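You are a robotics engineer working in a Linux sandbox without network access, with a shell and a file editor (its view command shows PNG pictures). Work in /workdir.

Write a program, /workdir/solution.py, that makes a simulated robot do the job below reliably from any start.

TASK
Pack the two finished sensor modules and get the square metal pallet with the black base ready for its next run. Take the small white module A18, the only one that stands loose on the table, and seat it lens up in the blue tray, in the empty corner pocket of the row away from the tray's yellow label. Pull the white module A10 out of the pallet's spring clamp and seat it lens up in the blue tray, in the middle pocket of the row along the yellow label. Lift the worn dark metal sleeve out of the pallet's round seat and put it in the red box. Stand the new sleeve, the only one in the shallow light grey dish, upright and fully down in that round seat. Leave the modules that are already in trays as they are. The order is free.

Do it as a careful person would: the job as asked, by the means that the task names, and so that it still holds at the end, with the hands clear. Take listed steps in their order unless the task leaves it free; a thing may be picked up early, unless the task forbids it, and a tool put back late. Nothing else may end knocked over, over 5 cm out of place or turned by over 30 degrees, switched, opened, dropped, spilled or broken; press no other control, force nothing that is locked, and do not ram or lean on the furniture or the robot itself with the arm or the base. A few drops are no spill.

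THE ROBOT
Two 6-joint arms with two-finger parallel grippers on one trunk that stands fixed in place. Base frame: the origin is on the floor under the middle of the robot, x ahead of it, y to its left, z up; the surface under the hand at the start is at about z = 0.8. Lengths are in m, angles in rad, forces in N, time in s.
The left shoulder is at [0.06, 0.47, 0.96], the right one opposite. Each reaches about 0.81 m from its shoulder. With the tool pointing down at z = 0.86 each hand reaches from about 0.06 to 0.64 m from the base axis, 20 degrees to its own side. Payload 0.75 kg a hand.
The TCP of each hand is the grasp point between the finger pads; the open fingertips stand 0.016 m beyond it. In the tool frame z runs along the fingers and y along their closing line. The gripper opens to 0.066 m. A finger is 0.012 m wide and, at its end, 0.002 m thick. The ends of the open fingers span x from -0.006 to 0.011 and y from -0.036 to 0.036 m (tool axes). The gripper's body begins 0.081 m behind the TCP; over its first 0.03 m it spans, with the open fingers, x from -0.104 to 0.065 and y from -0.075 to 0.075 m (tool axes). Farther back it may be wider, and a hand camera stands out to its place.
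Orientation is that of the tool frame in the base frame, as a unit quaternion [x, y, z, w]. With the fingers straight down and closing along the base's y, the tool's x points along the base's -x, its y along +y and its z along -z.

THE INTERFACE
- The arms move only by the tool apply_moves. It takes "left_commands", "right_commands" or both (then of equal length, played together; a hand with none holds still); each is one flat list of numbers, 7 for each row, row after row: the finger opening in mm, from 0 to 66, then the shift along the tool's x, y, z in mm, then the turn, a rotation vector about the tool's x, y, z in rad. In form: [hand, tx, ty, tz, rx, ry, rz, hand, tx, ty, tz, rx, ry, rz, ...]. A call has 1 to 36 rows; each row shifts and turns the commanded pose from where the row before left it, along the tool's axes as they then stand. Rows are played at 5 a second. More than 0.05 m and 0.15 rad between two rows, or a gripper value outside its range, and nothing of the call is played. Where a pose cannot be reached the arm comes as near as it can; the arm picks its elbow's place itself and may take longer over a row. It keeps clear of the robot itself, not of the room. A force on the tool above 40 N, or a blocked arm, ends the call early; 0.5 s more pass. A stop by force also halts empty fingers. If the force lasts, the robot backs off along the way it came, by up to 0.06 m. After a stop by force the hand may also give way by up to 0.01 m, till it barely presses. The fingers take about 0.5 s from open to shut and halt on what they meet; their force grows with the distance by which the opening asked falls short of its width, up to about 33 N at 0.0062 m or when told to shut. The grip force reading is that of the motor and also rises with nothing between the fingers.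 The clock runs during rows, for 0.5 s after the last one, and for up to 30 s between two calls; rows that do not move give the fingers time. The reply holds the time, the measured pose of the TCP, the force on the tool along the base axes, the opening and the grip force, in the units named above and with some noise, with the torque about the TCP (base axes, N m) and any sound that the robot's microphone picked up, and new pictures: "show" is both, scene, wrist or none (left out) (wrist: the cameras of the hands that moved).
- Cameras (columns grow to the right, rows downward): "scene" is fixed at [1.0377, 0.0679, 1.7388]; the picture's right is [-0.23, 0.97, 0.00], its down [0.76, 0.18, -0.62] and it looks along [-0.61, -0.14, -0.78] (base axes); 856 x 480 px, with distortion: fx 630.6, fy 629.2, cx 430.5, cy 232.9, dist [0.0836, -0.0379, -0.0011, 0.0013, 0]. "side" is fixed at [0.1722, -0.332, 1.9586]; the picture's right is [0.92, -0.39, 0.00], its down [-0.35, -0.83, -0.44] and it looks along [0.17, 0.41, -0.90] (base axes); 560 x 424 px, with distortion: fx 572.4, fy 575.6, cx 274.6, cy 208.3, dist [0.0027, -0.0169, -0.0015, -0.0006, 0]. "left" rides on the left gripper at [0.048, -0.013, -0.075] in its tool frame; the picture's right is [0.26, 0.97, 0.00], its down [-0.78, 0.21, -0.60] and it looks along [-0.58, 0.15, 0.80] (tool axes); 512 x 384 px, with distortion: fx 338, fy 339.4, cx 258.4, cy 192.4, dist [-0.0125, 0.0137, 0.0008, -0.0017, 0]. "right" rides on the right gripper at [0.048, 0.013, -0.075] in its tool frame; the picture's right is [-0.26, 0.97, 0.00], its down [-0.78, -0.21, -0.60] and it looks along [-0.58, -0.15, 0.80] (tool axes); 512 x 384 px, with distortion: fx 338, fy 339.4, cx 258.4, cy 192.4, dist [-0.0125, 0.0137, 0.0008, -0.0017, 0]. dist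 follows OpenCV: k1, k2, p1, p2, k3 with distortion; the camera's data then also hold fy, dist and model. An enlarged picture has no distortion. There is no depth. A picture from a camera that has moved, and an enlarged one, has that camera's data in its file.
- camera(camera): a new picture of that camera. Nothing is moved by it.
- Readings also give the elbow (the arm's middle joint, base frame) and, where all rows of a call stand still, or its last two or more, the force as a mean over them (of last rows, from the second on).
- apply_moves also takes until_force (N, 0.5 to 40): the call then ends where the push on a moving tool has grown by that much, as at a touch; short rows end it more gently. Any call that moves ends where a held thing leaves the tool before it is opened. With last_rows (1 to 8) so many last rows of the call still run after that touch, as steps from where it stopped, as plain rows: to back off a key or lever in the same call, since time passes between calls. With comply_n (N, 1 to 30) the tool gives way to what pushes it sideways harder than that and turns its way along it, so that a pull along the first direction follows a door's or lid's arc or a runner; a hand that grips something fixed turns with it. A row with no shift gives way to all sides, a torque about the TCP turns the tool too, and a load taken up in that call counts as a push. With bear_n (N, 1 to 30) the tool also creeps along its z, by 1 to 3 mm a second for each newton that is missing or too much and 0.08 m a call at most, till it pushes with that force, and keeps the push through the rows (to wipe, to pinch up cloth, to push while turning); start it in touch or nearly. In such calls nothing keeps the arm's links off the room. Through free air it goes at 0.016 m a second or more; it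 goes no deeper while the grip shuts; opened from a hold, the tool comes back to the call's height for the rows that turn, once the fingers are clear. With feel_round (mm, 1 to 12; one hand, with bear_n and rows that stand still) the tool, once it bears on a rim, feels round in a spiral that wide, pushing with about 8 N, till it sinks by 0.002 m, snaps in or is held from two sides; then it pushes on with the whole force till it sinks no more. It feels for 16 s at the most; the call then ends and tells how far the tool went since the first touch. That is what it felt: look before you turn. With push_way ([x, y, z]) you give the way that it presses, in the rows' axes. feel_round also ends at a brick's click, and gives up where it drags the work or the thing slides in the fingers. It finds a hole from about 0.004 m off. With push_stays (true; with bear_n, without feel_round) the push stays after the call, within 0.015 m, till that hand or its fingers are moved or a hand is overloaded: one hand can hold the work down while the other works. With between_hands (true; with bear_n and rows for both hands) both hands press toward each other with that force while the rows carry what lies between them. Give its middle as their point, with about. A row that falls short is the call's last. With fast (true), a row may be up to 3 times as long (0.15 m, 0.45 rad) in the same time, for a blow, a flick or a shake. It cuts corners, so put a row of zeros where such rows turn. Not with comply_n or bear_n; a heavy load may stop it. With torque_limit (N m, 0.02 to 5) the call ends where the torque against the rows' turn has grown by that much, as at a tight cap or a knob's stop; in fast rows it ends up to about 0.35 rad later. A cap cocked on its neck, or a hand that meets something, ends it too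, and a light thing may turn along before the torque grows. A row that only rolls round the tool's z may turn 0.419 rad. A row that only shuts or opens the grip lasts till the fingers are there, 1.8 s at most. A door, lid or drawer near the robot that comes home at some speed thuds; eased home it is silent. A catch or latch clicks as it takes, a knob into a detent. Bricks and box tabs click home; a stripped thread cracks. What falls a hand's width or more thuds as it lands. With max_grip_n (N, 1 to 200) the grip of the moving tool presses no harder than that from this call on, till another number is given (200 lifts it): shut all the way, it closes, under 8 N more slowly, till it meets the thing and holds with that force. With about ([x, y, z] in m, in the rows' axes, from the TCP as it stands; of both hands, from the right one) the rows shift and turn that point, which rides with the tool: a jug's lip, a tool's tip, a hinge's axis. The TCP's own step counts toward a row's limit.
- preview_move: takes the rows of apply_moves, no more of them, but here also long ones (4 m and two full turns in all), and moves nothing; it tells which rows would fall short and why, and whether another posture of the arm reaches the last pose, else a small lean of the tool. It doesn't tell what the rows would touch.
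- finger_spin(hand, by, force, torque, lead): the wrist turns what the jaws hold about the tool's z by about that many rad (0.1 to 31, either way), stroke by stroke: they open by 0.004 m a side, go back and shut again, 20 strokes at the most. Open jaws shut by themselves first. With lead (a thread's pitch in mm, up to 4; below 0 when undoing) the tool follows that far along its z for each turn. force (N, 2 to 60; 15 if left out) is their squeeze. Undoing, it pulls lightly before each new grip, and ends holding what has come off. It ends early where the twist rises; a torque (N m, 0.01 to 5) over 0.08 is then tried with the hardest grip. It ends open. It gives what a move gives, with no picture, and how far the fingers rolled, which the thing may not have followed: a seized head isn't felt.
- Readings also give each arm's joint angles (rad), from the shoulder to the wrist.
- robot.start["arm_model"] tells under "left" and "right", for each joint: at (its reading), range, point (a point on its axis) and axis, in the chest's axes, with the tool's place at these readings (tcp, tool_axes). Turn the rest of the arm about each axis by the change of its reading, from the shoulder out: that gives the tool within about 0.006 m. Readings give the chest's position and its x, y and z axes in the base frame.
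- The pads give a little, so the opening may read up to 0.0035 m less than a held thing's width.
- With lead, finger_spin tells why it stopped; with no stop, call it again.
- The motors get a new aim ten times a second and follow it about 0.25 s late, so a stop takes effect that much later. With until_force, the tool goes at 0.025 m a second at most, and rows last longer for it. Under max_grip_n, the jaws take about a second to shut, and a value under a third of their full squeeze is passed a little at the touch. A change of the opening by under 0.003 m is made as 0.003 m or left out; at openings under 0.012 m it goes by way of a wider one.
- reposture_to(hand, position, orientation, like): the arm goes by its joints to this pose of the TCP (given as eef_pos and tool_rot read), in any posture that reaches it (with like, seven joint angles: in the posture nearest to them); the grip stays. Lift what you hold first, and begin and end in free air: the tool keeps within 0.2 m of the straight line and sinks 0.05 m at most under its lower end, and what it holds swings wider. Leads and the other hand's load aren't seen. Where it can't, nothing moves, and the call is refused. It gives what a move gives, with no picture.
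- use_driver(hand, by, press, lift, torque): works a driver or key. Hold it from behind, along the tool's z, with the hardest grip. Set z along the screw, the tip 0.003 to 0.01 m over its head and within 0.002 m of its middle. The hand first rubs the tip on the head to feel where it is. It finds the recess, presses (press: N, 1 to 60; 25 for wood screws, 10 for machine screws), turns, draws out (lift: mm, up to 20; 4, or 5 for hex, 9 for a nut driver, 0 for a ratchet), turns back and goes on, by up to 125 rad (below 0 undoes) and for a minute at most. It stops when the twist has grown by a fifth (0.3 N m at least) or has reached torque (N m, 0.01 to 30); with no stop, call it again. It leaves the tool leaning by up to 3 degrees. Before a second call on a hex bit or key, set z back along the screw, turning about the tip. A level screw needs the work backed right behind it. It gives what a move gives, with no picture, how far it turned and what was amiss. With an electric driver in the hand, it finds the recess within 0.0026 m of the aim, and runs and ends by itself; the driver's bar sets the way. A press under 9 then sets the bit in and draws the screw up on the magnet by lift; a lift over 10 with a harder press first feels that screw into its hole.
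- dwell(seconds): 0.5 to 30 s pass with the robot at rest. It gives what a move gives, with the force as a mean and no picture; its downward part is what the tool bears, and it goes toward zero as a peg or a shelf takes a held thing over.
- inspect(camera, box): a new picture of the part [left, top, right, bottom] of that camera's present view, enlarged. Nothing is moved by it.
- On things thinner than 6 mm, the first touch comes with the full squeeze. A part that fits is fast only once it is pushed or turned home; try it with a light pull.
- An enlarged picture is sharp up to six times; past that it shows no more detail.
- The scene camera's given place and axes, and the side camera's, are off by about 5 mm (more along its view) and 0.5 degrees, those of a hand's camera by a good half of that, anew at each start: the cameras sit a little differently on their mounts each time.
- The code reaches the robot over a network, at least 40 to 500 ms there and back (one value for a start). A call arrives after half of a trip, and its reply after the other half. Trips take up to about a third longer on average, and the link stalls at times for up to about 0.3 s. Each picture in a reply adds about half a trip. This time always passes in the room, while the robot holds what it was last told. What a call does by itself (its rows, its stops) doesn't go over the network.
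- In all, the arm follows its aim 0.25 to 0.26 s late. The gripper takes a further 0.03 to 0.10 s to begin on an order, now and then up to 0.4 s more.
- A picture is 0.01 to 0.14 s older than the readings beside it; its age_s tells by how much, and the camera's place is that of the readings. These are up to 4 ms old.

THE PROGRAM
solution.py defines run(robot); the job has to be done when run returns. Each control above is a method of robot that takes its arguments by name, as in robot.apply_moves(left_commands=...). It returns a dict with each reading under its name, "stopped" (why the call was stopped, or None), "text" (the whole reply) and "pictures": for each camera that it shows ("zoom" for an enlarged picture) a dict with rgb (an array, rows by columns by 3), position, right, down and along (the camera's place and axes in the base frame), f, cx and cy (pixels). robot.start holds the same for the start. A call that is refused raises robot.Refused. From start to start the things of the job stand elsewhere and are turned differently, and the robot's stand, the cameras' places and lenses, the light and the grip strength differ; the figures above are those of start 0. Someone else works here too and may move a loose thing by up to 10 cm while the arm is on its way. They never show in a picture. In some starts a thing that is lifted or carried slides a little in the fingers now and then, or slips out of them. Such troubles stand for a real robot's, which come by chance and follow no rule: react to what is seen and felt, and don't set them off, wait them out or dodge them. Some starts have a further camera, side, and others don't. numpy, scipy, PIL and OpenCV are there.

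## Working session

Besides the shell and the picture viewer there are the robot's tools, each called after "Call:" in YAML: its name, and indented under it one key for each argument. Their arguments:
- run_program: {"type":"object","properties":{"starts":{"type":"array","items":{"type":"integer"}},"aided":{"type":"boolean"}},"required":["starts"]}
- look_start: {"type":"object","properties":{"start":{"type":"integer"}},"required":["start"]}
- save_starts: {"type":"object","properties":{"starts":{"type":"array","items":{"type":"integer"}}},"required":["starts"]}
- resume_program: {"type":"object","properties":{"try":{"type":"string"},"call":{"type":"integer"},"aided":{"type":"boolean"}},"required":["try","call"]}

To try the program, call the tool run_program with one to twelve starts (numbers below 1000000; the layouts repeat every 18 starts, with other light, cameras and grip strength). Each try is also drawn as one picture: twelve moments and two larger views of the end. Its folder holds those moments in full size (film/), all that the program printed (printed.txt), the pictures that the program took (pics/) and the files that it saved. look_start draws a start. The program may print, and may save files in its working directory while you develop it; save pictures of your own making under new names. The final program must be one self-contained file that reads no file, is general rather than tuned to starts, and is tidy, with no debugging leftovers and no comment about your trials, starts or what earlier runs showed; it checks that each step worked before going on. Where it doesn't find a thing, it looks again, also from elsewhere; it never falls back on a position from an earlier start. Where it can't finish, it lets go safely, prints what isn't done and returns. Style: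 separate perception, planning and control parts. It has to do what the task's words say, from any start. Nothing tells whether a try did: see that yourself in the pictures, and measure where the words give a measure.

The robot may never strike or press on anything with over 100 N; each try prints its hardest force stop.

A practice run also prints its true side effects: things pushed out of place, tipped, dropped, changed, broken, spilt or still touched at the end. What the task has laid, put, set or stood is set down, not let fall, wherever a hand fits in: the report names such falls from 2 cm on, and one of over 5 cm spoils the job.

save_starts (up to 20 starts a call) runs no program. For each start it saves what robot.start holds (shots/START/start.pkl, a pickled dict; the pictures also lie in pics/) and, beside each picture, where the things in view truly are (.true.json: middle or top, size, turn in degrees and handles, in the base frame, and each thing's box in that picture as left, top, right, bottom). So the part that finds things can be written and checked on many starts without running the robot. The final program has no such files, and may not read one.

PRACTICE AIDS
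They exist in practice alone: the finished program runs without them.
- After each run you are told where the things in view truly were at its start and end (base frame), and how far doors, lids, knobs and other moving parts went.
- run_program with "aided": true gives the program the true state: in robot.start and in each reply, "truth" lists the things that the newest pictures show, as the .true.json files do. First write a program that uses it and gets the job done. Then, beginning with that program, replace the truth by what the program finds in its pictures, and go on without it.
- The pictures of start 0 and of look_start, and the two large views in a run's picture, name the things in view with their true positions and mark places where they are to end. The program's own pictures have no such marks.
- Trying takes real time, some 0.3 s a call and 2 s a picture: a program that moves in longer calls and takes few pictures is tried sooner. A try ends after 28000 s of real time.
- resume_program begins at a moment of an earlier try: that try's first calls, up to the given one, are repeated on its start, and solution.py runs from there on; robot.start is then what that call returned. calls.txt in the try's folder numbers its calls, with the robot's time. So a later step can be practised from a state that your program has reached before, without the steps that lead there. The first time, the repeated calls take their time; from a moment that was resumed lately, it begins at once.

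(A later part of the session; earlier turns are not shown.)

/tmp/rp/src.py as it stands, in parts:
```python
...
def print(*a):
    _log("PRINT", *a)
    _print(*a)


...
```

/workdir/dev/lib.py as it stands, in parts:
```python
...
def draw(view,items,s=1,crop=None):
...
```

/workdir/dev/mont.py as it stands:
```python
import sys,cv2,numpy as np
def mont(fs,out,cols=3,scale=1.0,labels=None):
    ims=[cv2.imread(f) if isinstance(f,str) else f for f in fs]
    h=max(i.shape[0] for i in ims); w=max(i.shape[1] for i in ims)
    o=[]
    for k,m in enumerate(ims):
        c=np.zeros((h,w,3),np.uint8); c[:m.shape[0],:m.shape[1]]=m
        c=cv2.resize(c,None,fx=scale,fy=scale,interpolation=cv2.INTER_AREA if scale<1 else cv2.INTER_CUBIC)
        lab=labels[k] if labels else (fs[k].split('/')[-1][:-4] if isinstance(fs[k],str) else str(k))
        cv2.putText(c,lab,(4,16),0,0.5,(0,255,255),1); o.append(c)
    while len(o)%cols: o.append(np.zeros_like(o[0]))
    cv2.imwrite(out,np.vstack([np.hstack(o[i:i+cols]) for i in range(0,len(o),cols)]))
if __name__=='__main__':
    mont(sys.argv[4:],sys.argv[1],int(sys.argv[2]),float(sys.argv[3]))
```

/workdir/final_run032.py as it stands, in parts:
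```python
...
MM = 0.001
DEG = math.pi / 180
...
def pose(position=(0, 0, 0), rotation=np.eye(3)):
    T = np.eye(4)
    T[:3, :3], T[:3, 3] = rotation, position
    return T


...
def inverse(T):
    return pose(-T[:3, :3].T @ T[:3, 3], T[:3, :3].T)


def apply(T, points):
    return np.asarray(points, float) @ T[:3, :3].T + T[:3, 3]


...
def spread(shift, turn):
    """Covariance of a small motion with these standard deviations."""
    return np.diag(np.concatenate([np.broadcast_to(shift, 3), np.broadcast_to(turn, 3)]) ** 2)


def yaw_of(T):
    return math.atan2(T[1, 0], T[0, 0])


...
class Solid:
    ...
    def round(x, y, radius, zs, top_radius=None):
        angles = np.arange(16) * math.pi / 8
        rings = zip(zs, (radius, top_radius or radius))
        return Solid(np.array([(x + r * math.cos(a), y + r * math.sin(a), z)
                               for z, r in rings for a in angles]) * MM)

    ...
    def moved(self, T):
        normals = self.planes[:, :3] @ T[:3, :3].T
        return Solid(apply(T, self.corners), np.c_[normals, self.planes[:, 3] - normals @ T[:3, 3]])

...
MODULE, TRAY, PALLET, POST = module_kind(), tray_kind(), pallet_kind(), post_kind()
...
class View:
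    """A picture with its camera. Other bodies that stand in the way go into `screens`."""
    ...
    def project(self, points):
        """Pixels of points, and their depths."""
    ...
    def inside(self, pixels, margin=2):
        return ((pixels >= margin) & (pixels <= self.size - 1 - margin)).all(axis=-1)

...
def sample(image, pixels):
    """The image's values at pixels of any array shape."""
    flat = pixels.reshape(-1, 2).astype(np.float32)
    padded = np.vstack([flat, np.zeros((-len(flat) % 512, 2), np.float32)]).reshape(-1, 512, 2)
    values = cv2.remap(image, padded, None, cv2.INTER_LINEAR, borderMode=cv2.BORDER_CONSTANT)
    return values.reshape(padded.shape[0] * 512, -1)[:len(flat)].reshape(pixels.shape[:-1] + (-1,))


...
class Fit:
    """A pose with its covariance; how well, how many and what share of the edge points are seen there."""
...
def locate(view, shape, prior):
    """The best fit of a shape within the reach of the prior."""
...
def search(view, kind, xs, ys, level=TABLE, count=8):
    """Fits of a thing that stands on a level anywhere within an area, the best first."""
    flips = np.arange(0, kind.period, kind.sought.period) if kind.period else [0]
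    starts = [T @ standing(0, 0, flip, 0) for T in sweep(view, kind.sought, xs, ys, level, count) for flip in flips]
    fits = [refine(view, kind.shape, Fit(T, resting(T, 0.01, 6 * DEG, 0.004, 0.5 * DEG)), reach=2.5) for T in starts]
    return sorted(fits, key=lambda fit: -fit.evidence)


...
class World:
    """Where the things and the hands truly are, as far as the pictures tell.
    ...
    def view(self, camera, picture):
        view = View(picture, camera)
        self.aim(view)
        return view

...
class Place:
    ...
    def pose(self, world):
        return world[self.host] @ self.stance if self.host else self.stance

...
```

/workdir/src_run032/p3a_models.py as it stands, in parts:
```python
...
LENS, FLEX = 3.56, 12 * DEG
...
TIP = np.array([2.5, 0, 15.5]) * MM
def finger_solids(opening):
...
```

```bash
cd /workdir && sed -n 1,119p src/p7_control.py; sed -n 1,60p src/p3a_models.py; sed -n 150,231p src/p3a_models.py
```

```text
# ======================================================================== control

class Play:
    """Learns how far short of their commands the soft joints of an arm come to rest.

    A Kalman filter over: the error of the commanded pose as it is kept track of (6), the sag of each
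    joint (6), its friction against the way it went (6), and how the shoulder's two grow with the reach.
    """

    def __init__(self, side):
        self.side = side
        self.state = np.r_[np.zeros(6), (0, -5, -1, 0, 0, 0), (1.5, 17, 6, 1.5, 2.5, 2), -20, 25] * 1e-3
        spread = np.r_[np.zeros(6), (1, 6, 4, 1.5, 3, 1.5), (0.7, 4, 2, 0.7, 1, 1), 25, 20] * 1e-3
        self.covariance = np.diag(spread) ** 2

    def lose_track(self, q, shift, turn):
        A = adjoint(forward(self.side, q))
        self.covariance[:6], self.covariance[:, :6] = 0, 0
        self.covariance[:6, :6] = A @ spread(shift, turn) @ A.T

    def _terms(self, q, ways):
        reach = np.linalg.norm((apply(forward(self.side, q), -HAND * EZ) - SHOULDER[self.side])[:2])
        return np.c_[np.eye(6), np.diag(ways), np.outer(np.eye(6)[1], (reach - 0.4) * np.array([1, ways[1]]))]

    def command_for(self, q, ways):
        return q + self._terms(q, ways) @ self.state[6:]

    def learn(self, q, miss, ways, travel):
        """Takes in how far the joints missed; gives the correction of the commanded pose."""
        drift = (0.15 + min(travel, 1)) * np.array([0.5, 2.5, 1.5, 0.5, 1, 0.5]) * 1e-3
        self.covariance += np.diag(np.r_[np.zeros(6), drift, drift, 0, 0] ** 2)
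        to_joints = np.linalg.inv(jacobian(self.side, q))
        H = np.c_[-to_joints @ adjoint(inverse(forward(self.side, q))), self._terms(q, ways)]
        noise = to_joints @ spread(0.4 * MM, 0.003) @ to_joints.T
        moving = np.array([0.7, 2, 1.5, 1, 1, 1]) * 1e-3 * (1 + 3 * min(travel, 0.7))
        noise += np.diag(np.where(ways, moving, self.state[12:18] + 0.002) ** 2)
        gain = self.covariance @ H.T @ np.linalg.inv(H @ self.covariance @ H.T + noise)
        self.covariance -= gain @ H @ self.covariance
        self.state += gain @ miss
        self.state[12:18] = np.maximum(self.state[12:18], 0)
        correction, self.state[:6] = twist(self.state[:6]), 0
        return correction


class Arm:
    """Drives one arm to wanted joint readings."""

    WIDEST, MOST_ROWS = 0.066, 36

    def __init__(self, robot, world, side):
        self.robot, self.world, self.side, self.hand = robot, world, side, world.hands[side]
        self.command, self.opening = self.hand.joints.copy(), self.WIDEST
        self.play = Play(side)
        self.play.lose_track(self.command, 8 * MM, 0.025)

    def _rows(self, commands):
        """Rows that lead through these joint commands, each with the command that it ends on."""
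        rows, last = [], self.command
        for command in commands:
            whole = difference(forward(self.side, last), forward(self.side, command))
            count = 1 + int(max(np.linalg.norm(whole[:3]) / 0.045, np.linalg.norm(whole[3:]) / 0.135))
            stops = np.linspace(last, command, count + 1)
            poses = forward(self.side, stops)
            for A, B, stop in zip(poses, poses[1:], stops[1:]):
                step = difference(A, B)
                rows.append(([self.opening / MM, *(step[:3] / MM), *step[3:]], stop))
            last = command
        return rows

    def _play(self, commands, show):
        rows = self._rows(commands)
        while rows:
            batch, rows = rows[:self.MOST_ROWS], rows[self.MOST_ROWS:]
            numbers = [float(number) for row, _ in batch for number in row]
            try:
                reply = self.robot.apply_moves(**{self.side + "_commands": numbers},
                                               show="wrist" if show and not rows else "none")
            except self.robot.Refused as refusal:
                raise Trouble(f"a move was refused ({refusal})") from refusal
            self.world.take_reading(reply)
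            self.command = batch[-1][1]
            if reply["stopped"] or "out of reach" in reply["text"]:
                self.command = self.hand.joints.copy()
                self.play.lose_track(self.command, 5 * MM, 0.015)
                raise Trouble(f"the {self.side} arm did not get there ({reply['stopped'] or 'out of reach'})")
        return self.world.view(self.side, reply["pictures"][self.side]) if show else None

    def follow(self, path, show=True, free=True):
        """Goes through the joint readings of the path, a row for each; gives the hand's view at the end."""
        start = last = self.hand.joints
        commands, ways = [], np.zeros(6)
        for q in path:
            moved = np.abs(q - last) > 0.0008
            ways, last = np.where(moved, np.sign(q - last), ways), np.where(moved, q, last)
            commands.append(self.play.command_for(last, ways))
        view = self._play(commands + commands[-1:] * 5 + [self.play.command_for(last, 0.3 * ways)], show)
        if free:
            correction = self.play.learn(last, last - self.hand.joints, ways, np.abs(last - start).max())
            self.command = joints_for(self.side, correction @ forward(self.side, self.command))
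        return view

    def glide(self, *poses, pace=10 * MM, show=True, free=True):
        """Takes the tool along straight lines to where it truly is at these poses."""
        path = []
        for start, end in zip((self.world.tool(self.side),) + poses, poses):
            step = difference(start, end)
            count = 1 + int(max(np.linalg.norm(step[:3]) / pace, np.linalg.norm(step[3:]) / 0.06))
            shares = np.sin(np.arange(1, count + 1) / count * math.pi / 2)
            path += [start @ twist(share * step) for share in shares] + [end] * 2 * (end is not poses[-1])
        path = self.world.joints_for(self.side, np.array(path))
        if not within_limits(path).all():
            raise Trouble(f"the {self.side} arm cannot reach that far")
        return self.follow(path, show, free)

    def travel(self, corners, show=True):
        """Goes by straight stretches of its joints, easing in and out of each."""
        path = []


class Kind:
    """A sort of thing: its look, its bulk and the turn after which it looks about the same.

    `proof` is the evidence that a close look must give before it counts as found.
    """

    def __init__(self, shape, hull, period=2 * math.pi, proof=0.25):
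        self.shape, self.hull, self.period, self.proof = shape, hull, period, proof
        self.sought = self
        self.corners = np.vstack([solid.corners for solid in hull])
        self.middle = (self.corners.min(axis=0) + self.corners.max(axis=0)) / 2
        self.radius = np.linalg.norm(self.corners[:, :2], axis=1).max()


# Where the lens stands on a module (mm), and the direction from it to the flex cable.
LENS, FLEX = 3.56, 12 * DEG


def module_kind():
    """The origin is in the middle of the foot, and x points to the end with the lens."""
    s, lens = Shape(1.0), LENS
    s.solids += [Solid.box((-17, 17), (-11, 11), (0, 3.2)), Solid.box((-15.8, 15.8), (-9.6, 9.6), (3.2, 10.5)),
                 Solid.round(lens, 0, 8.2, (11, 14.5), 7.4), Solid.round(lens, 0, 7.2, (14.5, 16.5)),
                 Solid.box((7.5, 13.5), (0.5, 5), (13, 25)), Solid.box((12.7, 16), (-1, 7), (11, 12.4)),
                 Solid.box((-15.3, -5.5), (-9, -0.6), (11, 11.9))]
    s.detail = 2.5
    s.rectangle((-17, 17), (-10.8, 10.8), 0.35, GREEN, below=True, sides="xXY")
    s.rectangle((-17, 17), (-10.8, 10.8), 0.25, ANY, below=True, sides="y")
    s.rectangle((-16.3, 16.3), (-10.9, 10.9), 3.3, -DEEP_GREEN, trim=2, below=True, sides="xX")
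    s.detail = 100
    s.corners(16.2, 10, (4, 10.5))
    s.rectangle((-16.45, 16.45), (-10.2, 10.2), 11.0, BRIGHT, trim=2, sides="xyY", only=FAR)
    s.rectangle((-16.15, 16.15), (-9.9, 9.9), 10.9, BRIGHT, trim=2, sides="xyY", only=NEAR)
    s.rectangle((-15.33, -5.51), (-9.05, -0.59), 12.13, DEEP_GREEN)
    s.rectangle((12.5, 16.4), (-1.16, 7.08), 12.67, DARK, sides="XyY")
    s.circle(lens, 0, 12.44, 7.86, DARK, NEAR)
    s.circle(lens, 0, 15.49, 7.86, DARK, FAR)
    s.circle(lens, 0, 16.93, 7.38, DARK, NEAR)
    s.barrel(lens, 0, 4.82, (19, 26), DARK)
    s.circle(lens, 0, 25.79, 5.11, ANY, FAR)
    s.circle(lens, 0, 27, 3.83, DARK)
    return Kind(s, [Solid.box((-17, 17), (-11, 11), (0, 12)), Solid.round(lens, 0, 8, (12, 27), 5.5)])


def sleeve_kind(worn):
    """The far side of the worn sleeve's mouth may glint. The new one's lower opening shows through its mouth."""
    s = Shape(1.0)
    s.barrel(0, 0, 7.3, (1.5, 21.5))
    s.circle(0, 0, 0.2, 7.3, ANY, NEAR)
    if worn:
        s.circle(0, 0, 23.0, 6.05, DARK, NEAR)
        s.circle(0, 0, 23.0, 6.05, ANY, FAR)
    else:
        s.circle(0, 0, 23.0, 5.5, DARK)
        s.circle(0, 0, 23.2, 7.3, ANY, FAR, droop=0.4)
        s.circle(0, 0, 0, 5.55)
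        s.solids = Solid.ring((6, 7.3), (0, 22.8))
    return Kind(s, [Solid.round(0, 0, 7.4, (0, 23.2))], period=0, proof=0.35)
    s = Shape(4)
    s.solids.append(Solid.box((-19, 19), (-19, 19), (0, 620)))
    for face in (EX, -EX, EY, -EY):
        side = np.cross(EZ, face)
        s.line(20 * (face + side) + 8 * EZ, 20 * (face + side) + height * EZ)
        for sign in (1, -1):
            foot = 20 * face + sign * 4.2 * side
            s.line(foot + 10 * EZ, foot + height * EZ, sign * side, DARK)
    s.spacing = 1.5
    s.rectangle((-20.4, 20.4), (-50.8, 50.8), 4, BRIGHT, sides="yY")
    for sign in (1, -1):
        s.rectangle((-20.4, 20.4), sorted((sign * 20, sign * 50.8)), 4, BRIGHT, sides="xX")
    return s


def post_kind():
    """The tall post on the bench, with its terminal box on the side of +x."""
    s = post_foot(160)
    s.spacing = 4
    s.block((20.3, 121.9), (-26.4, 16.8), (205, 325), trim=6)
    kind = Kind(s, [Solid.box((-20, 20), (-20, 20), (0, 640)), Solid.box((20, 125), (-50, 20), (185, 345)),
                    Solid.box((20, 80), (-55, 10), (0, 640)), Solid.box((-20, 20), (-50, 50), (0, 4)),
                    Solid.box((-10, 4), (-43, 43), (0, 11))])
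    kind.sought = Kind(post_foot(40), [Solid.box((-20, 20), (-50, 50), (0, 20))], math.pi)
    return kind


MODULE, TRAY, PALLET, POST = module_kind(), tray_kind(), pallet_kind(), post_kind()
NEW_SLEEVE, WORN_SLEEVE = sleeve_kind(worn=False), sleeve_kind(worn=True)
DISH, BOX = dish_kind(), tub_kind(40, 55.5, 33.7, 2, 3, RED)
HOSTS = {"pallet": PALLET, "tray": TRAY, "box": BOX, "dish": DISH}
LARGE = {**HOSTS, "post": POST}
SMALL = {"worn": WORN_SLEEVE, "A10": MODULE, "A18": MODULE, "new": NEW_SLEEVE}

# Places on the things, each in the frame of its thing.
POCKETS = {(row, place): standing(row * 27 * MM, place * 54 * MM, -90 * DEG, 5 * MM)
           for row in (-1, 1) for place in (-1, 0, 1)}
CLAMP = standing(-29.9 * MM, -3.9 * MM, -90 * DEG, 58.8 * MM)
SEAT, PALLET_TOP = standing(21 * MM, 12 * MM, 0, 47 * MM), standing(55 * MM, -28 * MM, 0, 47 * MM)
FLOORS = {"dish": 4.2 * MM, "box": 3 * MM, "tray": 5 * MM, "pallet": 47 * MM, None: 0.0}

# The gripper, in the tool's frame. TIP lies between the fingertips.
TIP = np.array([2.5, 0, 15.5]) * MM


def finger_solids(opening):
    solids = []
    for sign in (1, -1):
        tip = [(x, y, 15.5) for x in (-2.4, 7.5) for y in (0, 1.8)]
        knee = [(x, y, -41) for x in (-22, 19) for y in (5.5, 26)]
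        root = list(itertools.product((-27, 30), (4, 26), (-44, -82)))
        for corners in (tip + knee, knee + root):
            solids.append(Solid((np.array(corners) * MM + opening / 2 * EY) * (1, sign, 1)))
    return solids


def finger_shape(opening):
    """The outlines of the fingers as the hand's camera sees them."""
    s = Shape(1.2)
    for sign in (1, -1):
        inner, outer, back, edge, shoulder = (
            (np.array(point) + (opening / MM / 2 - 0.08) * EY) * (1, sign, 1)
            for point in ((-2.18, 0, 15.16), (7.31, 0, 15.16), (-12.9, 3.02, -14), (7.31, 3.04, 15.16),
                          (13.18, 15.82, -14)))
        s.line(inner, outer, -sign * EY, DARK, 1)
        s.line(inner, back, (-1, -sign, 0), DARK, 1)
        s.line(edge, shoulder, (1, sign, 1), DARK, 1)
    return s


def palm_solids(side):
    """The rail, the wrist, the block on its bracket and the small camera."""
    camera_y = -13 if side == "left" else 13
    rail = [(x, y, z) for z in (-81, -103) for sign in (1, -1)
            for x, y in ((-24, sign * 75), (22, sign * 75), (-34, sign * 20), (28, sign * 20))]
    block = [(x, y, z) for y in (-23, 23) for x, z in ((-104, -96), (-64, -113), (-74, -141), (-115, -123))]
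    return [Solid(np.array(rail) * MM), Solid(np.array(block) * MM),
            Solid.box((-70, 24), (-20, 20), (-115, -138)), Solid.round(0, 0, 34, (-103, -215)),
            Solid.box((42, 63), (camera_y - 10, camera_y + 10), (-74, -94))]


PLATFORM = Solid.box((-200, 172), (-610, 610), (780, 836))
```

```bash
cd /workdir && sed -n 1,62p src/p4_perception.py; sed -n 225,302p src/p4_perception.py; ls shots | wc -l; ls shots | tr '\n' ' '; cat runs/032_start216/pics/225_zoom.json; cat dev/pl1.py
```

```text
# ======================================================================== perception

class View:
    """A picture with its camera. Other bodies that stand in the way go into `screens`."""

    def __init__(self, picture, camera=None):
        self.camera = camera
        self.rgb = np.asarray(picture["rgb"])
        axes = np.array([picture["right"], picture["down"], picture["along"]], float).T
        u, _, vt = np.linalg.svd(axes)
        self.pose = pose(picture["position"], u @ vt)
        self.focal = np.array([picture["f"], picture.get("fy", picture["f"])], float)
        self.centre = np.array([picture["cx"], picture["cy"]], float) - 0.5
        self.lens = np.array(picture.get("dist", np.zeros(5)), float)
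        self.size = np.array(self.rgb.shape[1::-1])
        self.tones = np.log(self.rgb.astype(np.float32) + 20)
        self.screens = []
        self._slopes = {}

    def project(self, points):
        """Pixels of points, and their depths."""
        local = (np.asarray(points, float) - self.pose[:3, 3]) @ self.pose[:3, :3]
        depth = local[..., 2]
        x, y = np.clip(np.moveaxis(local[..., :2], -1, 0) / np.maximum(depth, 1e-4), -5, 5)
        k1, k2, p1, p2, k3 = self.lens
        r2 = np.minimum(x * x + y * y, 1.3)
        radial = 1 + r2 * (k1 + r2 * (k2 + r2 * k3))
        bent = np.stack([x * radial + 2 * p1 * x * y + p2 * (r2 + 2 * x * x),
                         y * radial + 2 * p2 * x * y + p1 * (r2 + 2 * y * y)], axis=-1)
        return bent * self.focal + self.centre, depth

    def inside(self, pixels, margin=2):
        return ((pixels >= margin) & (pixels <= self.size - 1 - margin)).all(axis=-1)

    def screened(self, points):
        hidden = np.zeros(len(points), bool)
        for solid in self.screens:
            hidden |= solid.hides(self.pose[:3, 3], points, 0.4 * MM)
        return hidden

    def slopes(self, blur):
        """Steps of the tones along the columns and the rows, for edges of this width."""
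        if blur not in self._slopes:
            soft = cv2.GaussianBlur(self.tones, (0, 0), blur)
            gain = 2.5 * math.hypot(blur, 1.0) / 8
            self._slopes[blur] = (cv2.Sobel(soft, cv2.CV_32F, 1, 0) * gain,
                                  cv2.Sobel(soft, cv2.CV_32F, 0, 1) * gain)
        return self._slopes[blur]


def sample(image, pixels):
    """The image's values at pixels of any array shape."""
    flat = pixels.reshape(-1, 2).astype(np.float32)
    padded = np.vstack([flat, np.zeros((-len(flat) % 512, 2), np.float32)]).reshape(-1, 512, 2)
    values = cv2.remap(image, padded, None, cv2.INTER_LINEAR, borderMode=cv2.BORDER_CONSTANT)
    return values.reshape(padded.shape[0] * 512, -1)[:len(flat)].reshape(pixels.shape[:-1] + (-1,))


def thinned(items, most):
    return items[np.linspace(0, len(items) - 1, most).astype(int)] if len(items) > most else items
    return max((refine(view, shape, prior, start, 2 * blur) for start in starts), key=merit)


def overhead(view, xs, ys, z, cell):
    """The view redrawn as if the camera looked straight down, and which of its pixels are real."""
    eye = view.pose[:3, 3]
    x, y = np.meshgrid(np.arange(*xs, cell), np.arange(*ys, cell), indexing="ij")
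    pixels, depth = view.project(np.stack([x, y, np.full_like(x, z)], axis=-1))
    shrink = cell * view.focal[0] / max(np.median(depth), 0.1)
    soft = cv2.GaussianBlur(view.rgb, (0, 0), 0.4 * shrink) if shrink > 1.2 else view.rgb
    picture = {"rgb": cv2.remap(soft, pixels.astype(np.float32), None, cv2.INTER_LINEAR),
               "position": eye, "right": EY, "down": EX, "along": -EZ, "f": (eye[2] - z) / cell,
               "cx": (eye[1] - ys[0]) / cell + 0.5, "cy": (eye[0] - xs[0]) / cell + 0.5}
    real = (view.inside(pixels) & (depth > 0.03)).astype(np.uint8)
    return View(picture), cv2.erode(real, np.ones((7, 7), np.uint8)).astype(np.float32)


def sweep(view, kind, xs, ys, level, count):
    """Tries a thing at every place and turn within an area; the likeliest poses, best first."""
    cell = float(np.clip(kind.radius / 28, 0.9 * MM, 3 * MM))
    rim = kind.radius + 0.02 + kind.middle[2]
    z = level + kind.middle[2]
    flat, real = overhead(view, (xs[0] - rim, xs[1] + rim), (ys[0] - rim, ys[1] + rim), z, cell)
    gx, gy = flat.slopes(1.1)
    pad = int(rim / cell)
    maps = {}

    def likeness_map(sector, tone):
        if (sector, tone) not in maps:
            nx, ny = math.cos(sector * math.pi / 8), math.sin(sector * math.pi / 8)
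            across, along = gx * nx + gy * ny, np.linalg.norm(gx * ny - gy * nx, axis=2)
            across = -(across @ np.float32(tone)) if any(tone) else np.linalg.norm(across, axis=2)
            maps[sector, tone] = np.pad(real * (across - along) / (np.abs(across) + along + 0.15), pad)
        return maps[sector, tone]

    tile = 0.35 * (view.pose[2, 3] - z)
    turns = np.arange(0, kind.period, 3 * cell / kind.radius) if kind.period else [0.0]
    found = []
    borders = [np.linspace(*span, math.ceil((span[1] - span[0]) / tile) + 1) for span in (xs, ys)]
    for (x0, x1), (y0, y1) in itertools.product(*(zip(line, line[1:]) for line in borders)):
        rows, columns = (math.ceil(span / 2 / cell) for span in (x1 - x0, y1 - y0))
        for turn in turns:
            T = standing((x0 + x1) / 2, (y0 + y1) / 2, turn, level)
            outline = Outline(flat, kind.shape, T, most=110, clipped=False)
            sectors = np.round(np.arctan2(*outline.normals.T[::-1]) * 8 / math.pi).astype(int) % 16
            total = np.zeros((2 * rows + 1, 2 * columns + 1), np.float32)
            for (u, v), sector, tone in zip(np.round(outline.pixels).astype(int) + pad, sectors, outline.tones):
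                part = likeness_map(sector, tuple(tone))[max(v - rows, 0):v + rows + 1,
                                                         max(u - columns, 0):u + columns + 1]
                if part.shape == total.shape:
                    total += part
            peaks = np.argwhere(total >= cv2.dilate(total, np.ones((9, 9))))
            for i, j in peaks[np.argsort(-total[tuple(peaks.T)])[:count]]:
                found.append((total[i, j] / max(len(outline), 40),
                              shifted(T, ((i - rows) * cell, (j - columns) * cell, 0))))
    best = []
    for _, T in sorted(found, key=lambda pair: -pair[0]):
        near = [other for other in best if np.linalg.norm(other[:3, 3] - T[:3, 3]) < 0.6 * kind.radius]
        if len(near) < 3 and all(np.linalg.norm(difference(other, T)[3:]) > 25 * DEG for other in near):
            best.append(T)
        if len(best) == count:
            break
    return best


def search(view, kind, xs, ys, level=TABLE, count=8):
    """Fits of a thing that stands on a level anywhere within an area, the best first."""
    flips = np.arange(0, kind.period, kind.sought.period) if kind.period else [0]
    starts = [T @ standing(0, 0, flip, 0) for T in sweep(view, kind.sought, xs, ys, level, count) for flip in flips]
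    fits = [refine(view, kind.shape, Fit(T, resting(T, 0.01, 6 * DEG, 0.004, 0.5 * DEG)), reach=2.5) for T in starts]
    return sorted(fits, key=lambda fit: -fit.evidence)


def has_colours(view, shape, T):
    return all(np.percentile(sample(view.tones, view.project(apply(T, points))[0]) @ hue, 65) > 0.3
               for points, hue in shape.patches)


18
0 1 10 11 12 13 14 15 16 17 2 3 4 5 6 7 8 9 {"position": [0.6217, -0.3934, 1.0412], "right": [-0.6911, -0.6818, -0.2401], "down": [-0.6994, 0.5468, 0.4604], "along": [-0.1827, 0.4861, -0.8546], "f": 717.6, "cx": 491.0, "cy": 363.7, "age_s": 0.098}from lib import *
from t2 import knob
import time
def truth_world(i):
    st=pickle.load(open(f'/workdir/shots/{i}/start.pkl','rb')); w=World(st); th=things(i); k=knob(i)
    if np.isnan(k[0]): k=np.array([.64,th['pallet'][1,3]+.24,0])
    th['post']=standing(*(k+[-.04,-.52,0])[:2])
    for n,kind in dict(pallet=PALLET,tray=TRAY,box=BOX,dish=DISH,post=POST,A18=MODULE,A10=MODULE,A17=MODULE,worn=WORN_SLEEVE,new=NEW_SLEEVE).items():
        w.enter(n,kind,th[n],resting(th[n],.01,5*DEG))
    v=w.view('scene',st['pictures']['scene'])
    for n in ('pallet','tray','box','dish','post'): w.observe(v,n)
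    w.aim(v); w.clutter.add(v,w.hulls())
    if 'side' in st['pictures']:
        v2=w.view('side',st['pictures']['side'])
        for n in ('pallet','tray','box','dish','post'): w.observe(v2,n)
        w.aim(v2); w.clutter.add(v2,w.hulls())
    for n in th: w.belief.values[n]=th[n]
    for s in SIDES: w.hands[s].joints=joints_for(s,pose((.26,.38*(1 if s=='left' else -1),1.12),POINTING_DOWN))
    return w,v
def cmap(w,P,v):
    f,_=overhead(v,(.15,.9),(-.7,.7),TABLE,.002); im=f.rgb[:375,:700,::-1].copy(); c=w.clutter
    up=lambda a:cv2.resize(np.float32(a),(700,375),interpolation=0)
    im[...,1]=np.clip(im[...,1]+up(c.bare)*40,0,255); im[...,2]=np.clip(im[...,2]+up(c.heights)*1800,0,255)
    for s in P._free_spots('new'): cv2.circle(im,tuple(((s.pose(w)[:2,3]-(.15,-.7))/.002).astype(int)[::-1].tolist()),3,(255,0,0),-1)
    return im
if __name__=='__main__':
  for i in range(int(sys.argv[1]),18,int(sys.argv[2])):
    w,v=truth_world(i); P=Planner(w); cv2.imwrite(f'/tmp/cl{i}.png',cmap(w,P,v)); out=[]; t0=time.time()
    for name,goal in (('worn',Place('box',BOX_FLOOR)),('A10',Place('tray',POCKETS[-1,0])),('A18',Place('tray',POCKETS[1,-1])),('new',Place('pallet',SEAT))):
        o=name+':'
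        for k in range(3):
            try: g,pl=P.carriage(name,goal)
            except Trouble as e: o+=' FAIL'; break
            T=w[name]@g.pose; U=pl.pose(w)@g.pose; r=Room(w,g.side,g.width+.013,name)
            o+=' %s%.0f t%+.0f s%.0f/%.0f'%(g.side[0],g.width*1000,math.degrees(math.asin(g.pose[2,0])),r.slack(w.joints_for(g.side,T))[1]*1000,r.slack(w.joints_for(g.side,U))[1]*1000)
            w.belief.values[name]=pl.pose(w)
            if pl.host==goal.host and np.allclose(pl.stance[:3,3],goal.stance[:3,3]): break
            o+=' @(%.2f,%.2f)'%tuple(pl.pose(w)[:2,3])+(pl.host or '')
        out.append(o)
    print(i,' | '.join(out),'spots',len(P._free_spots('new')),'%.0fs'%(time.time()-t0),flush=True)
```

```bash
cd /workdir && cat > dev/gr1.py <<'EOF'
from lib import *
from PIL import Image
def load(f):
    d=json.load(open(f[:-4]+'.json')); d['rgb']=np.array(Image.open(f).convert('RGB')); return View(d)
def contrast(view,T):
    angles=np.arange(36)*math.pi/18
    ring=np.c_[28*np.cos(angles),22*np.sin(angles),np.zeros(36)]*MM
    top=np.array(list(itertools.product(np.linspace(-14,14,8),np.linspace(-8,8,5),[11])))*MM
    out=[]
    for pts in (ring,top):
        px,_=view.project(apply(T,pts)); ok=view.inside(px)
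        out.append(sample(view.tones,px[ok]).mean(axis=1) if ok.any() else np.zeros(1))
    return np.percentile(out[0],50)-np.percentile(out[1],80), np.percentile(out[0],75)-np.percentile(out[1],80), np.percentile(out[0],50),np.percentile(out[1],80)
if __name__=='__main__':
  for run in sys.argv[1:]:
    for f in sorted(glob.glob(f'/workdir/runs/{run}/pics/*_zoom.png')):
        v=load(f); e=v.pose[:3,3]; r=v.pose[:3,:3]@np.r_[(v.size/2-v.centre)/v.focal,1]; c=e+r*(0.815-e[2])/r[2]
        span=np.linalg.norm(c-e)*v.size[1]/v.focal[1]
        if span>0.2: continue
        fits=search(v,MODULE,(c[0]-.018,c[0]+.018),(c[1]-.018,c[1]+.018),count=3)
        if fits and fits[0].evidence>0.22:
            print(run,f[-12:-9],(fits[0].pose[:2,3]*1000).round(),'ev %.2f'%fits[0].evidence,'c50 %.2f c75 %.2f ring %.2f top %.2f'%contrast(v,fits[0].pose),flush=True)
EOF
cd dev && (python3 gr1.py 032_start216 > /tmp/g1.txt &  python3 gr1.py 031_start20{0,1,2,3,4,5,6,7,8,9} 032_start21{2,3,4,5,7,8} 032_start223 > /tmp/g2.txt; wait); cat /tmp/g1.txt /tmp/g2.txt
```

```text
032_start216 027 [562. -39.] ev 0.63 c50 -0.36 c75 -0.27 ring 5.06 top 5.42
032_start216 111 [602. -73.] ev 0.46 c50 -0.38 c75 -0.33 ring 4.87 top 5.25
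032_start216 138 [648. -86.] ev 0.50 c50 -0.21 c75 -0.17 ring 5.00 top 5.21
032_start216 140 [648. -86.] ev 0.50 c50 -0.22 c75 -0.18 ring 5.00 top 5.22
032_start216 142 [648. -86.] ev 0.50 c50 -0.22 c75 -0.18 ring 5.00 top 5.22
032_start216 148 [648. -86.] ev 0.50 c50 -0.22 c75 -0.18 ring 5.00 top 5.22
032_start216 150 [648. -86.] ev 0.50 c50 -0.22 c75 -0.18 ring 5.00 top 5.22
032_start216 152 [648. -86.] ev 0.50 c50 -0.22 c75 -0.18 ring 5.00 top 5.22
032_start216 153 [648. -86.] ev 0.49 c50 -0.23 c75 -0.18 ring 4.99 top 5.22
032_start216 154 [648. -86.] ev 0.49 c50 -0.21 c75 -0.17 ring 5.00 top 5.21
032_start216 156 [ 548. -120.] ev 0.25 c50 -0.31 c75 -0.11 ring 4.88 top 5.19
032_start216 161 [648. -86.] ev 0.59 c50 -0.35 c75 -0.31 ring 4.99 top 5.34
032_start216 167 [648. -86.] ev 0.50 c50 -0.22 c75 -0.18 ring 5.00 top 5.22
032_start216 168 [648. -86.] ev 0.50 c50 -0.21 c75 -0.17 ring 5.01 top 5.21
032_start216 169 [648. -86.] ev 0.49 c50 -0.22 c75 -0.18 ring 5.00 top 5.22
032_start216 171 [ 548. -120.] ev 0.24 c50 -0.31 c75 -0.11 ring 4.88 top 5.19
032_start216 176 [648. -86.] ev 0.61 c50 -0.38 c75 -0.35 ring 4.99 top 5.37
032_start216 177 [648. -86.] ev 0.57 c50 -0.33 c75 -0.27 ring 4.98 top 5.32
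032_start216 185 [651. -31.] ev 0.36 c50 -0.46 c75 -0.42 ring 4.75 top 5.21
032_start216 186 [651. -31.] ev 0.36 c50 -0.43 c75 -0.40 ring 4.79 top 5.21
032_start216 205 [647. -70.] ev 0.61 c50 -0.40 c75 -0.36 ring 4.78 top 5.19
032_start216 206 [647. -70.] ev 0.61 c50 -0.39 c75 -0.36 ring 4.79 top 5.18
032_start216 225 [ 669. -272.] ev 0.54 c50 -0.65 c75 -0.63 ring 4.62 top 5.27
032_start216 273 [387. -77.] ev 0.57 c50 -0.43 c75 -0.39 ring 4.73 top 5.16
032_start216 274 [ 440. -134.] ev 0.51 c50 -0.53 c75 -0.45 ring 4.71 top 5.24
031_start200 020 [521. -26.] ev 0.56 c50 -0.24 c75 -0.15 ring 4.96 top 5.20
031_start200 117 [313. -71.] ev 0.43 c50 -0.17 c75 -0.13 ring 4.91 top 5.08
031_start200 118 [ 368. -128.] ev 0.42 c50 -0.33 c75 -0.17 ring 4.76 top 5.09
031_start201 020 [476. -16.] ev 0.54 c50 -0.23 c75 -0.15 ring 5.10 top 5.33
031_start201 122 [256. -91.] ev 0.37 c50 -0.15 c75 -0.11 ring 4.92 top 5.06
031_start201 123 [ 311. -146.] ev 0.41 c50 -0.39 c75 -0.21 ring 4.82 top 5.21
031_start202 020 [452.  35.] ev 0.52 c50 -0.34 c75 -0.30 ring 4.98 top 5.32
031_start202 100 [ 476. -138.] ev 0.59 c50 -0.29 c75 -0.27 ring 4.98 top 5.27
031_start202 141 [307. -73.] ev 0.42 c50 -0.55 c75 -0.48 ring 4.78 top 5.33
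031_start202 142 [ 362. -127.] ev 0.41 c50 -0.58 c75 -0.52 ring 4.69 top 5.27
031_start203 020 [579.  73.] ev 0.55 c50 -0.36 c75 -0.22 ring 4.86 top 5.22
031_start203 158 [373. -78.] ev 0.49 c50 -0.50 c75 -0.42 ring 4.71 top 5.21
031_start203 159 [ 427. -131.] ev 0.49 c50 -0.53 c75 -0.44 ring 4.70 top 5.23
031_start204 019 [500. -81.] ev 0.55 c50 -0.21 c75 -0.18 ring 5.05 top 5.26
031_start204 106 [299. -18.] ev 0.44 c50 -0.54 c75 -0.48 ring 4.79 top 5.34
031_start204 107 [353. -73.] ev 0.52 c50 -0.42 c75 -0.31 ring 4.72 top 5.15
031_start205 019 [617.  38.] ev 0.51 c50 -0.30 c75 -0.29 ring 4.84 top 5.14
031_start205 173 [482. -66.] ev 0.50 c50 -0.49 c75 -0.44 ring 4.59 top 5.08
031_start205 174 [ 537. -119.] ev 0.46 c50 -0.51 c75 -0.46 ring 4.58 top 5.09
031_start206 019 [569. -11.] ev 0.58 c50 -0.40 c75 -0.25 ring 4.99 top 5.39
031_start206 164 [287. -61.] ev 0.49 c50 -0.40 c75 -0.31 ring 4.71 top 5.12
031_start206 165 [ 340. -116.] ev 0.39 c50 -0.54 c75 -0.46 ring 4.66 top 5.21
031_start207 019 [483.  47.] ev 0.59 c50 -0.29 c75 -0.26 ring 5.14 top 5.43
031_start207 078 [450. 128.] ev 0.53 c50 -0.52 c75 -0.32 ring 4.85 top 5.37
031_start207 157 [325. -71.] ev 0.55 c50 -0.53 c75 -0.45 ring 4.81 top 5.34
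031_start207 158 [ 380. -126.] ev 0.57 c50 -0.59 c75 -0.49 ring 4.76 top 5.34
031_start208 019 [558.  68.] ev 0.56 c50 -0.30 c75 -0.16 ring 5.20 top 5.49
031_start208 077 [258.  51.] ev 0.62 c50 -0.27 c75 -0.19 ring 5.21 top 5.48
031_start208 168 [378. -76.] ev 0.47 c50 -0.47 c75 -0.42 ring 4.96 top 5.42
031_start208 169 [ 433. -132.] ev 0.44 c50 -0.53 c75 -0.41 ring 4.89 top 5.42
031_start209 022 [ 651. -149.] ev 0.53 c50 -0.27 c75 -0.22 ring 4.96 top 5.22
031_start209 134 [ 374. -260.] ev 0.42 c50 -0.48 c75 -0.41 ring 4.71 top 5.19
031_start209 135 [ 428. -315.] ev 0.43 c50 -0.52 c75 -0.44 ring 4.69 top 5.21
032_start212 018 [564.  27.] ev 0.60 c50 -0.25 c75 -0.21 ring 5.08 top 5.32
032_start212 155 [ 413. -125.] ev 0.58 c50 -0.48 c75 -0.46 ring 4.90 top 5.38
032_start212 156 [ 469. -178.] ev 0.58 c50 -0.47 c75 -0.38 ring 4.87 top 5.34
032_start213 018 [ 632. -118.] ev 0.54 c50 -0.33 c75 -0.25 ring 4.59 top 4.92
032_start213 111 [ 381. -286.] ev 0.42 c50 -0.48 c75 -0.44 ring 4.62 top 5.10
032_start213 112 [ 434. -338.] ev 0.52 c50 -0.55 c75 -0.46 ring 4.56 top 5.11
032_start214 018 [550.  -4.] ev 0.57 c50 -0.24 c75 -0.18 ring 5.17 top 5.41
032_start214 138 [421. -30.] ev 0.48 c50 -0.41 c75 -0.35 ring 4.80 top 5.22
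032_start214 139 [472. -89.] ev 0.34 c50 -0.49 c75 -0.40 ring 4.83 top 5.32
032_start215 040 [ 570. -262.] ev 0.61 c50 -0.42 c75 -0.39 ring 4.65 top 5.07
032_start215 146 [ 426. -165.] ev 0.49 c50 -0.44 c75 -0.40 ring 4.74 top 5.17
032_start215 147 [ 480. -217.] ev 0.42 c50 -0.45 c75 -0.37 ring 4.74 top 5.19
032_start217 020 [598.  48.] ev 0.51 c50 -0.25 c75 -0.22 ring 5.12 top 5.37
032_start217 123 [304. -63.] ev 0.60 c50 -0.43 c75 -0.37 ring 4.79 top 5.22
032_start217 124 [ 355. -117.] ev 0.45 c50 -0.53 c75 -0.46 ring 4.72 top 5.25
032_start218 017 [519. -26.] ev 0.62 c50 -0.27 c75 -0.25 ring 4.78 top 5.05
032_start218 116 [316. -68.] ev 0.57 c50 -0.46 c75 -0.39 ring 4.47 top 4.93
032_start218 117 [ 371. -123.] ev 0.51 c50 -0.50 c75 -0.47 ring 4.43 top 4.93
032_start223 027 [607.  34.] ev 0.54 c50 -0.32 c75 -0.30 ring 5.00 top 5.33
032_start223 102 [607.  34.] ev 0.53 c50 -0.32 c75 -0.29 ring 5.00 top 5.32
032_start223 130 [608. 125.] ev 0.50 c50 -0.32 c75 -0.28 ring 4.95 top 5.27
032_start223 199 [473. -70.] ev 0.61 c50 -0.50 c75 -0.47 ring 4.71 top 5.21
032_start223 200 [ 527. -123.] ev 0.56 c50 -0.54 c75 -0.50 ring 4.67 top 5.22
```

```bash
cd /workdir && cat > dev/sq1.py <<'EOF'
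from gr1 import *
R=np.array([[-0.26,0.97,0],[-0.78,-0.21,-0.6],[-0.58,-0.15,0.8]]).T
st=pickle.load(open('/workdir/runs/033_start216/rec.pkl','rb'))[0][2]
st=dict(st,pictures={k:dict(c,rgb=cv2.imdecode(c['rgb'],1)) for k,c in st['pictures'].items()})
w=World(st); mount=w.hands['right'].mount
ims=[]
for n in ('118','120','121','122','123','128'):
    v=load(f'/workdir/runs/032_start216/pics/{n}_right.png')
    tool=v.pose@inverse(mount)
    v.screens=[s.moved(tool) for s in finger_solids(0.0276 if n!='123' else 0)]
    best=None
    tip=apply(tool,TIP)
    for lev in (0.79,0.8,0.81):
        for f in search(v,MODULE,(tip[0]-.03,tip[0]+.09),(tip[1]-.06,tip[1]+.06),lev,count=4)[:2]:
            f=locate(v,MODULE.shape,Fit(f.pose,spread(4*MM,5*DEG)))
            if best is None or f.evidence>best.evidence: best=f
    T=inverse(tool)@best.pose
    print(n,'ev %.2f'%best.evidence,'base',best.pose[:3,3]*1000,'yaw %.0f'%(yaw_of(best.pose)/DEG),'tube at 19.5 in tool - TIP',(apply(T,np.array([LENS,0,19.5])*MM)-TIP)*1000,'top',(apply(T,np.array([LENS,0,27])*MM)-TIP)*1000,'up in tool',T[:3,2],'x',T[:3,0])
    ims.append(draw(v,[(MODULE.shape,best.pose)]))
cv2.imwrite('/tmp/sq.png',np.vstack([np.hstack(ims[:3]),np.hstack(ims[3:])]))
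EOF
cd dev && python3 sq1.py; sed -n 61,90p ../src/p3a_models.py
```

```text
118 ev 0.49 base [596.6   -54.976 803.254] yaw 36 tube at 19.5 in tool - TIP [ 3.469  0.669 18.516] top [-1.858  0.651 13.236] up in tool [-0.71  -0.002 -0.704] x [-0.471  0.745  0.472]
120 ev 0.45 base [596.838 -55.219 803.512] yaw 36 tube at 19.5 in tool - TIP [ 7.623 -1.822  2.583] top [ 2.289 -1.812 -2.689] up in tool [-0.711  0.001 -0.703] x [-0.471  0.742  0.478]
121 ev 0.51 base [596.821 -55.603 803.132] yaw 36 tube at 19.5 in tool - TIP [ 2.836  0.264 -0.543] top [-2.482  0.245 -5.831] up in tool [-0.709 -0.002 -0.705] x [-0.473  0.743  0.473]
122 ev 0.50 base [596.688 -55.664 802.037] yaw 36 tube at 19.5 in tool - TIP [ 3.311  0.127 -0.124] top [-1.977  0.107 -5.443] up in tool [-0.705 -0.003 -0.709] x [-0.474  0.746  0.468]
123 ev 0.23 base [668.776 -83.364 791.587] yaw 156 tube at 19.5 in tool - TIP [-41.361 -13.163  56.433] top [-46.783 -12.828  51.261] up in tool [-0.723  0.045 -0.69 ] x [ 0.682  0.206 -0.702]
128 ev 0.57 base [640.995 -64.695 805.176] yaw -18 tube at 19.5 in tool - TIP [-34.169  -4.376 118.091] top [-39.392  -4.542 112.711] up in tool [-0.696 -0.022 -0.717] x [-0.711 -0.119  0.693]


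def tray_kind():
    """The yellow label lies on the side of -x."""
    s = Shape(2.5)
    s.solids.append(Solid.box((-59.5, 59.5), (-84.5, 84.5), (0, 4)))
    s.rectangle((-59.8, 59.8), (-81, 81), 4.44, BLUE, sides="xX", only=FAR)
    s.rectangle((-59.8, 59.8), (-84.9, 84.9), 1.5, BLUE, below=True)
    s.rectangle((-57, -48.8), (-23.1, 23.1), 5.75, YELLOW)
    s.paint((-40, 50), (-70, 70), 5, (-1, 0, 1))
    s.paint((-55, -51), (-21, 21), 5.75, (0.5, 0.5, -1))
    hull = [Solid.box((-60, 60), (-85, 85), (0, 5)), Solid.box((-42, 42), (-75, 75), (5, 9))]
    for sign in (1, -1):
        hull.append(Solid.box((-59.8, 59.8), (sign * 82.1, sign * 84.9), (5, 14)))
        s.solids.append(hull[-1])
        s.line((-59.8, sign * 84.9, 14), (59.8, sign * 84.9, 14), sign * EY, BLUE, 2, FAR)
    s.detail = 2.3
    for sign in (1, -1):
        s.line((-59.8, sign * 82.1, 14), (59.8, sign * 82.1, 14), -sign * EY, BRIGHT, 2, NEAR)
    for x, y, sign in itertools.product((-27, 27), (-54, 0, 54), (1, -1)):
        for xs, ys, long_sides in ((sorted((x + sign * 12.73, x + sign * 14.9)), (y - 11.7, y + 11.7), "xX"),
                                   ((x - 8.5, x + 8.5), sorted((y + sign * 18.52, y + sign * 21.03)), "yY")):
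            s.solids.append(Solid.box(xs, ys, (5, 8)))
            s.rectangle(xs, ys, 9.0, BRIGHT, only=FAR)
            s.rectangle(xs, ys, 8.8, BRIGHT, only=NEAR)
            s.rectangle(xs, ys, 4.9, DARK, below=True, sides=long_sides)
    return Kind(s, hull, proof=0.16)


def pallet_kind():
```

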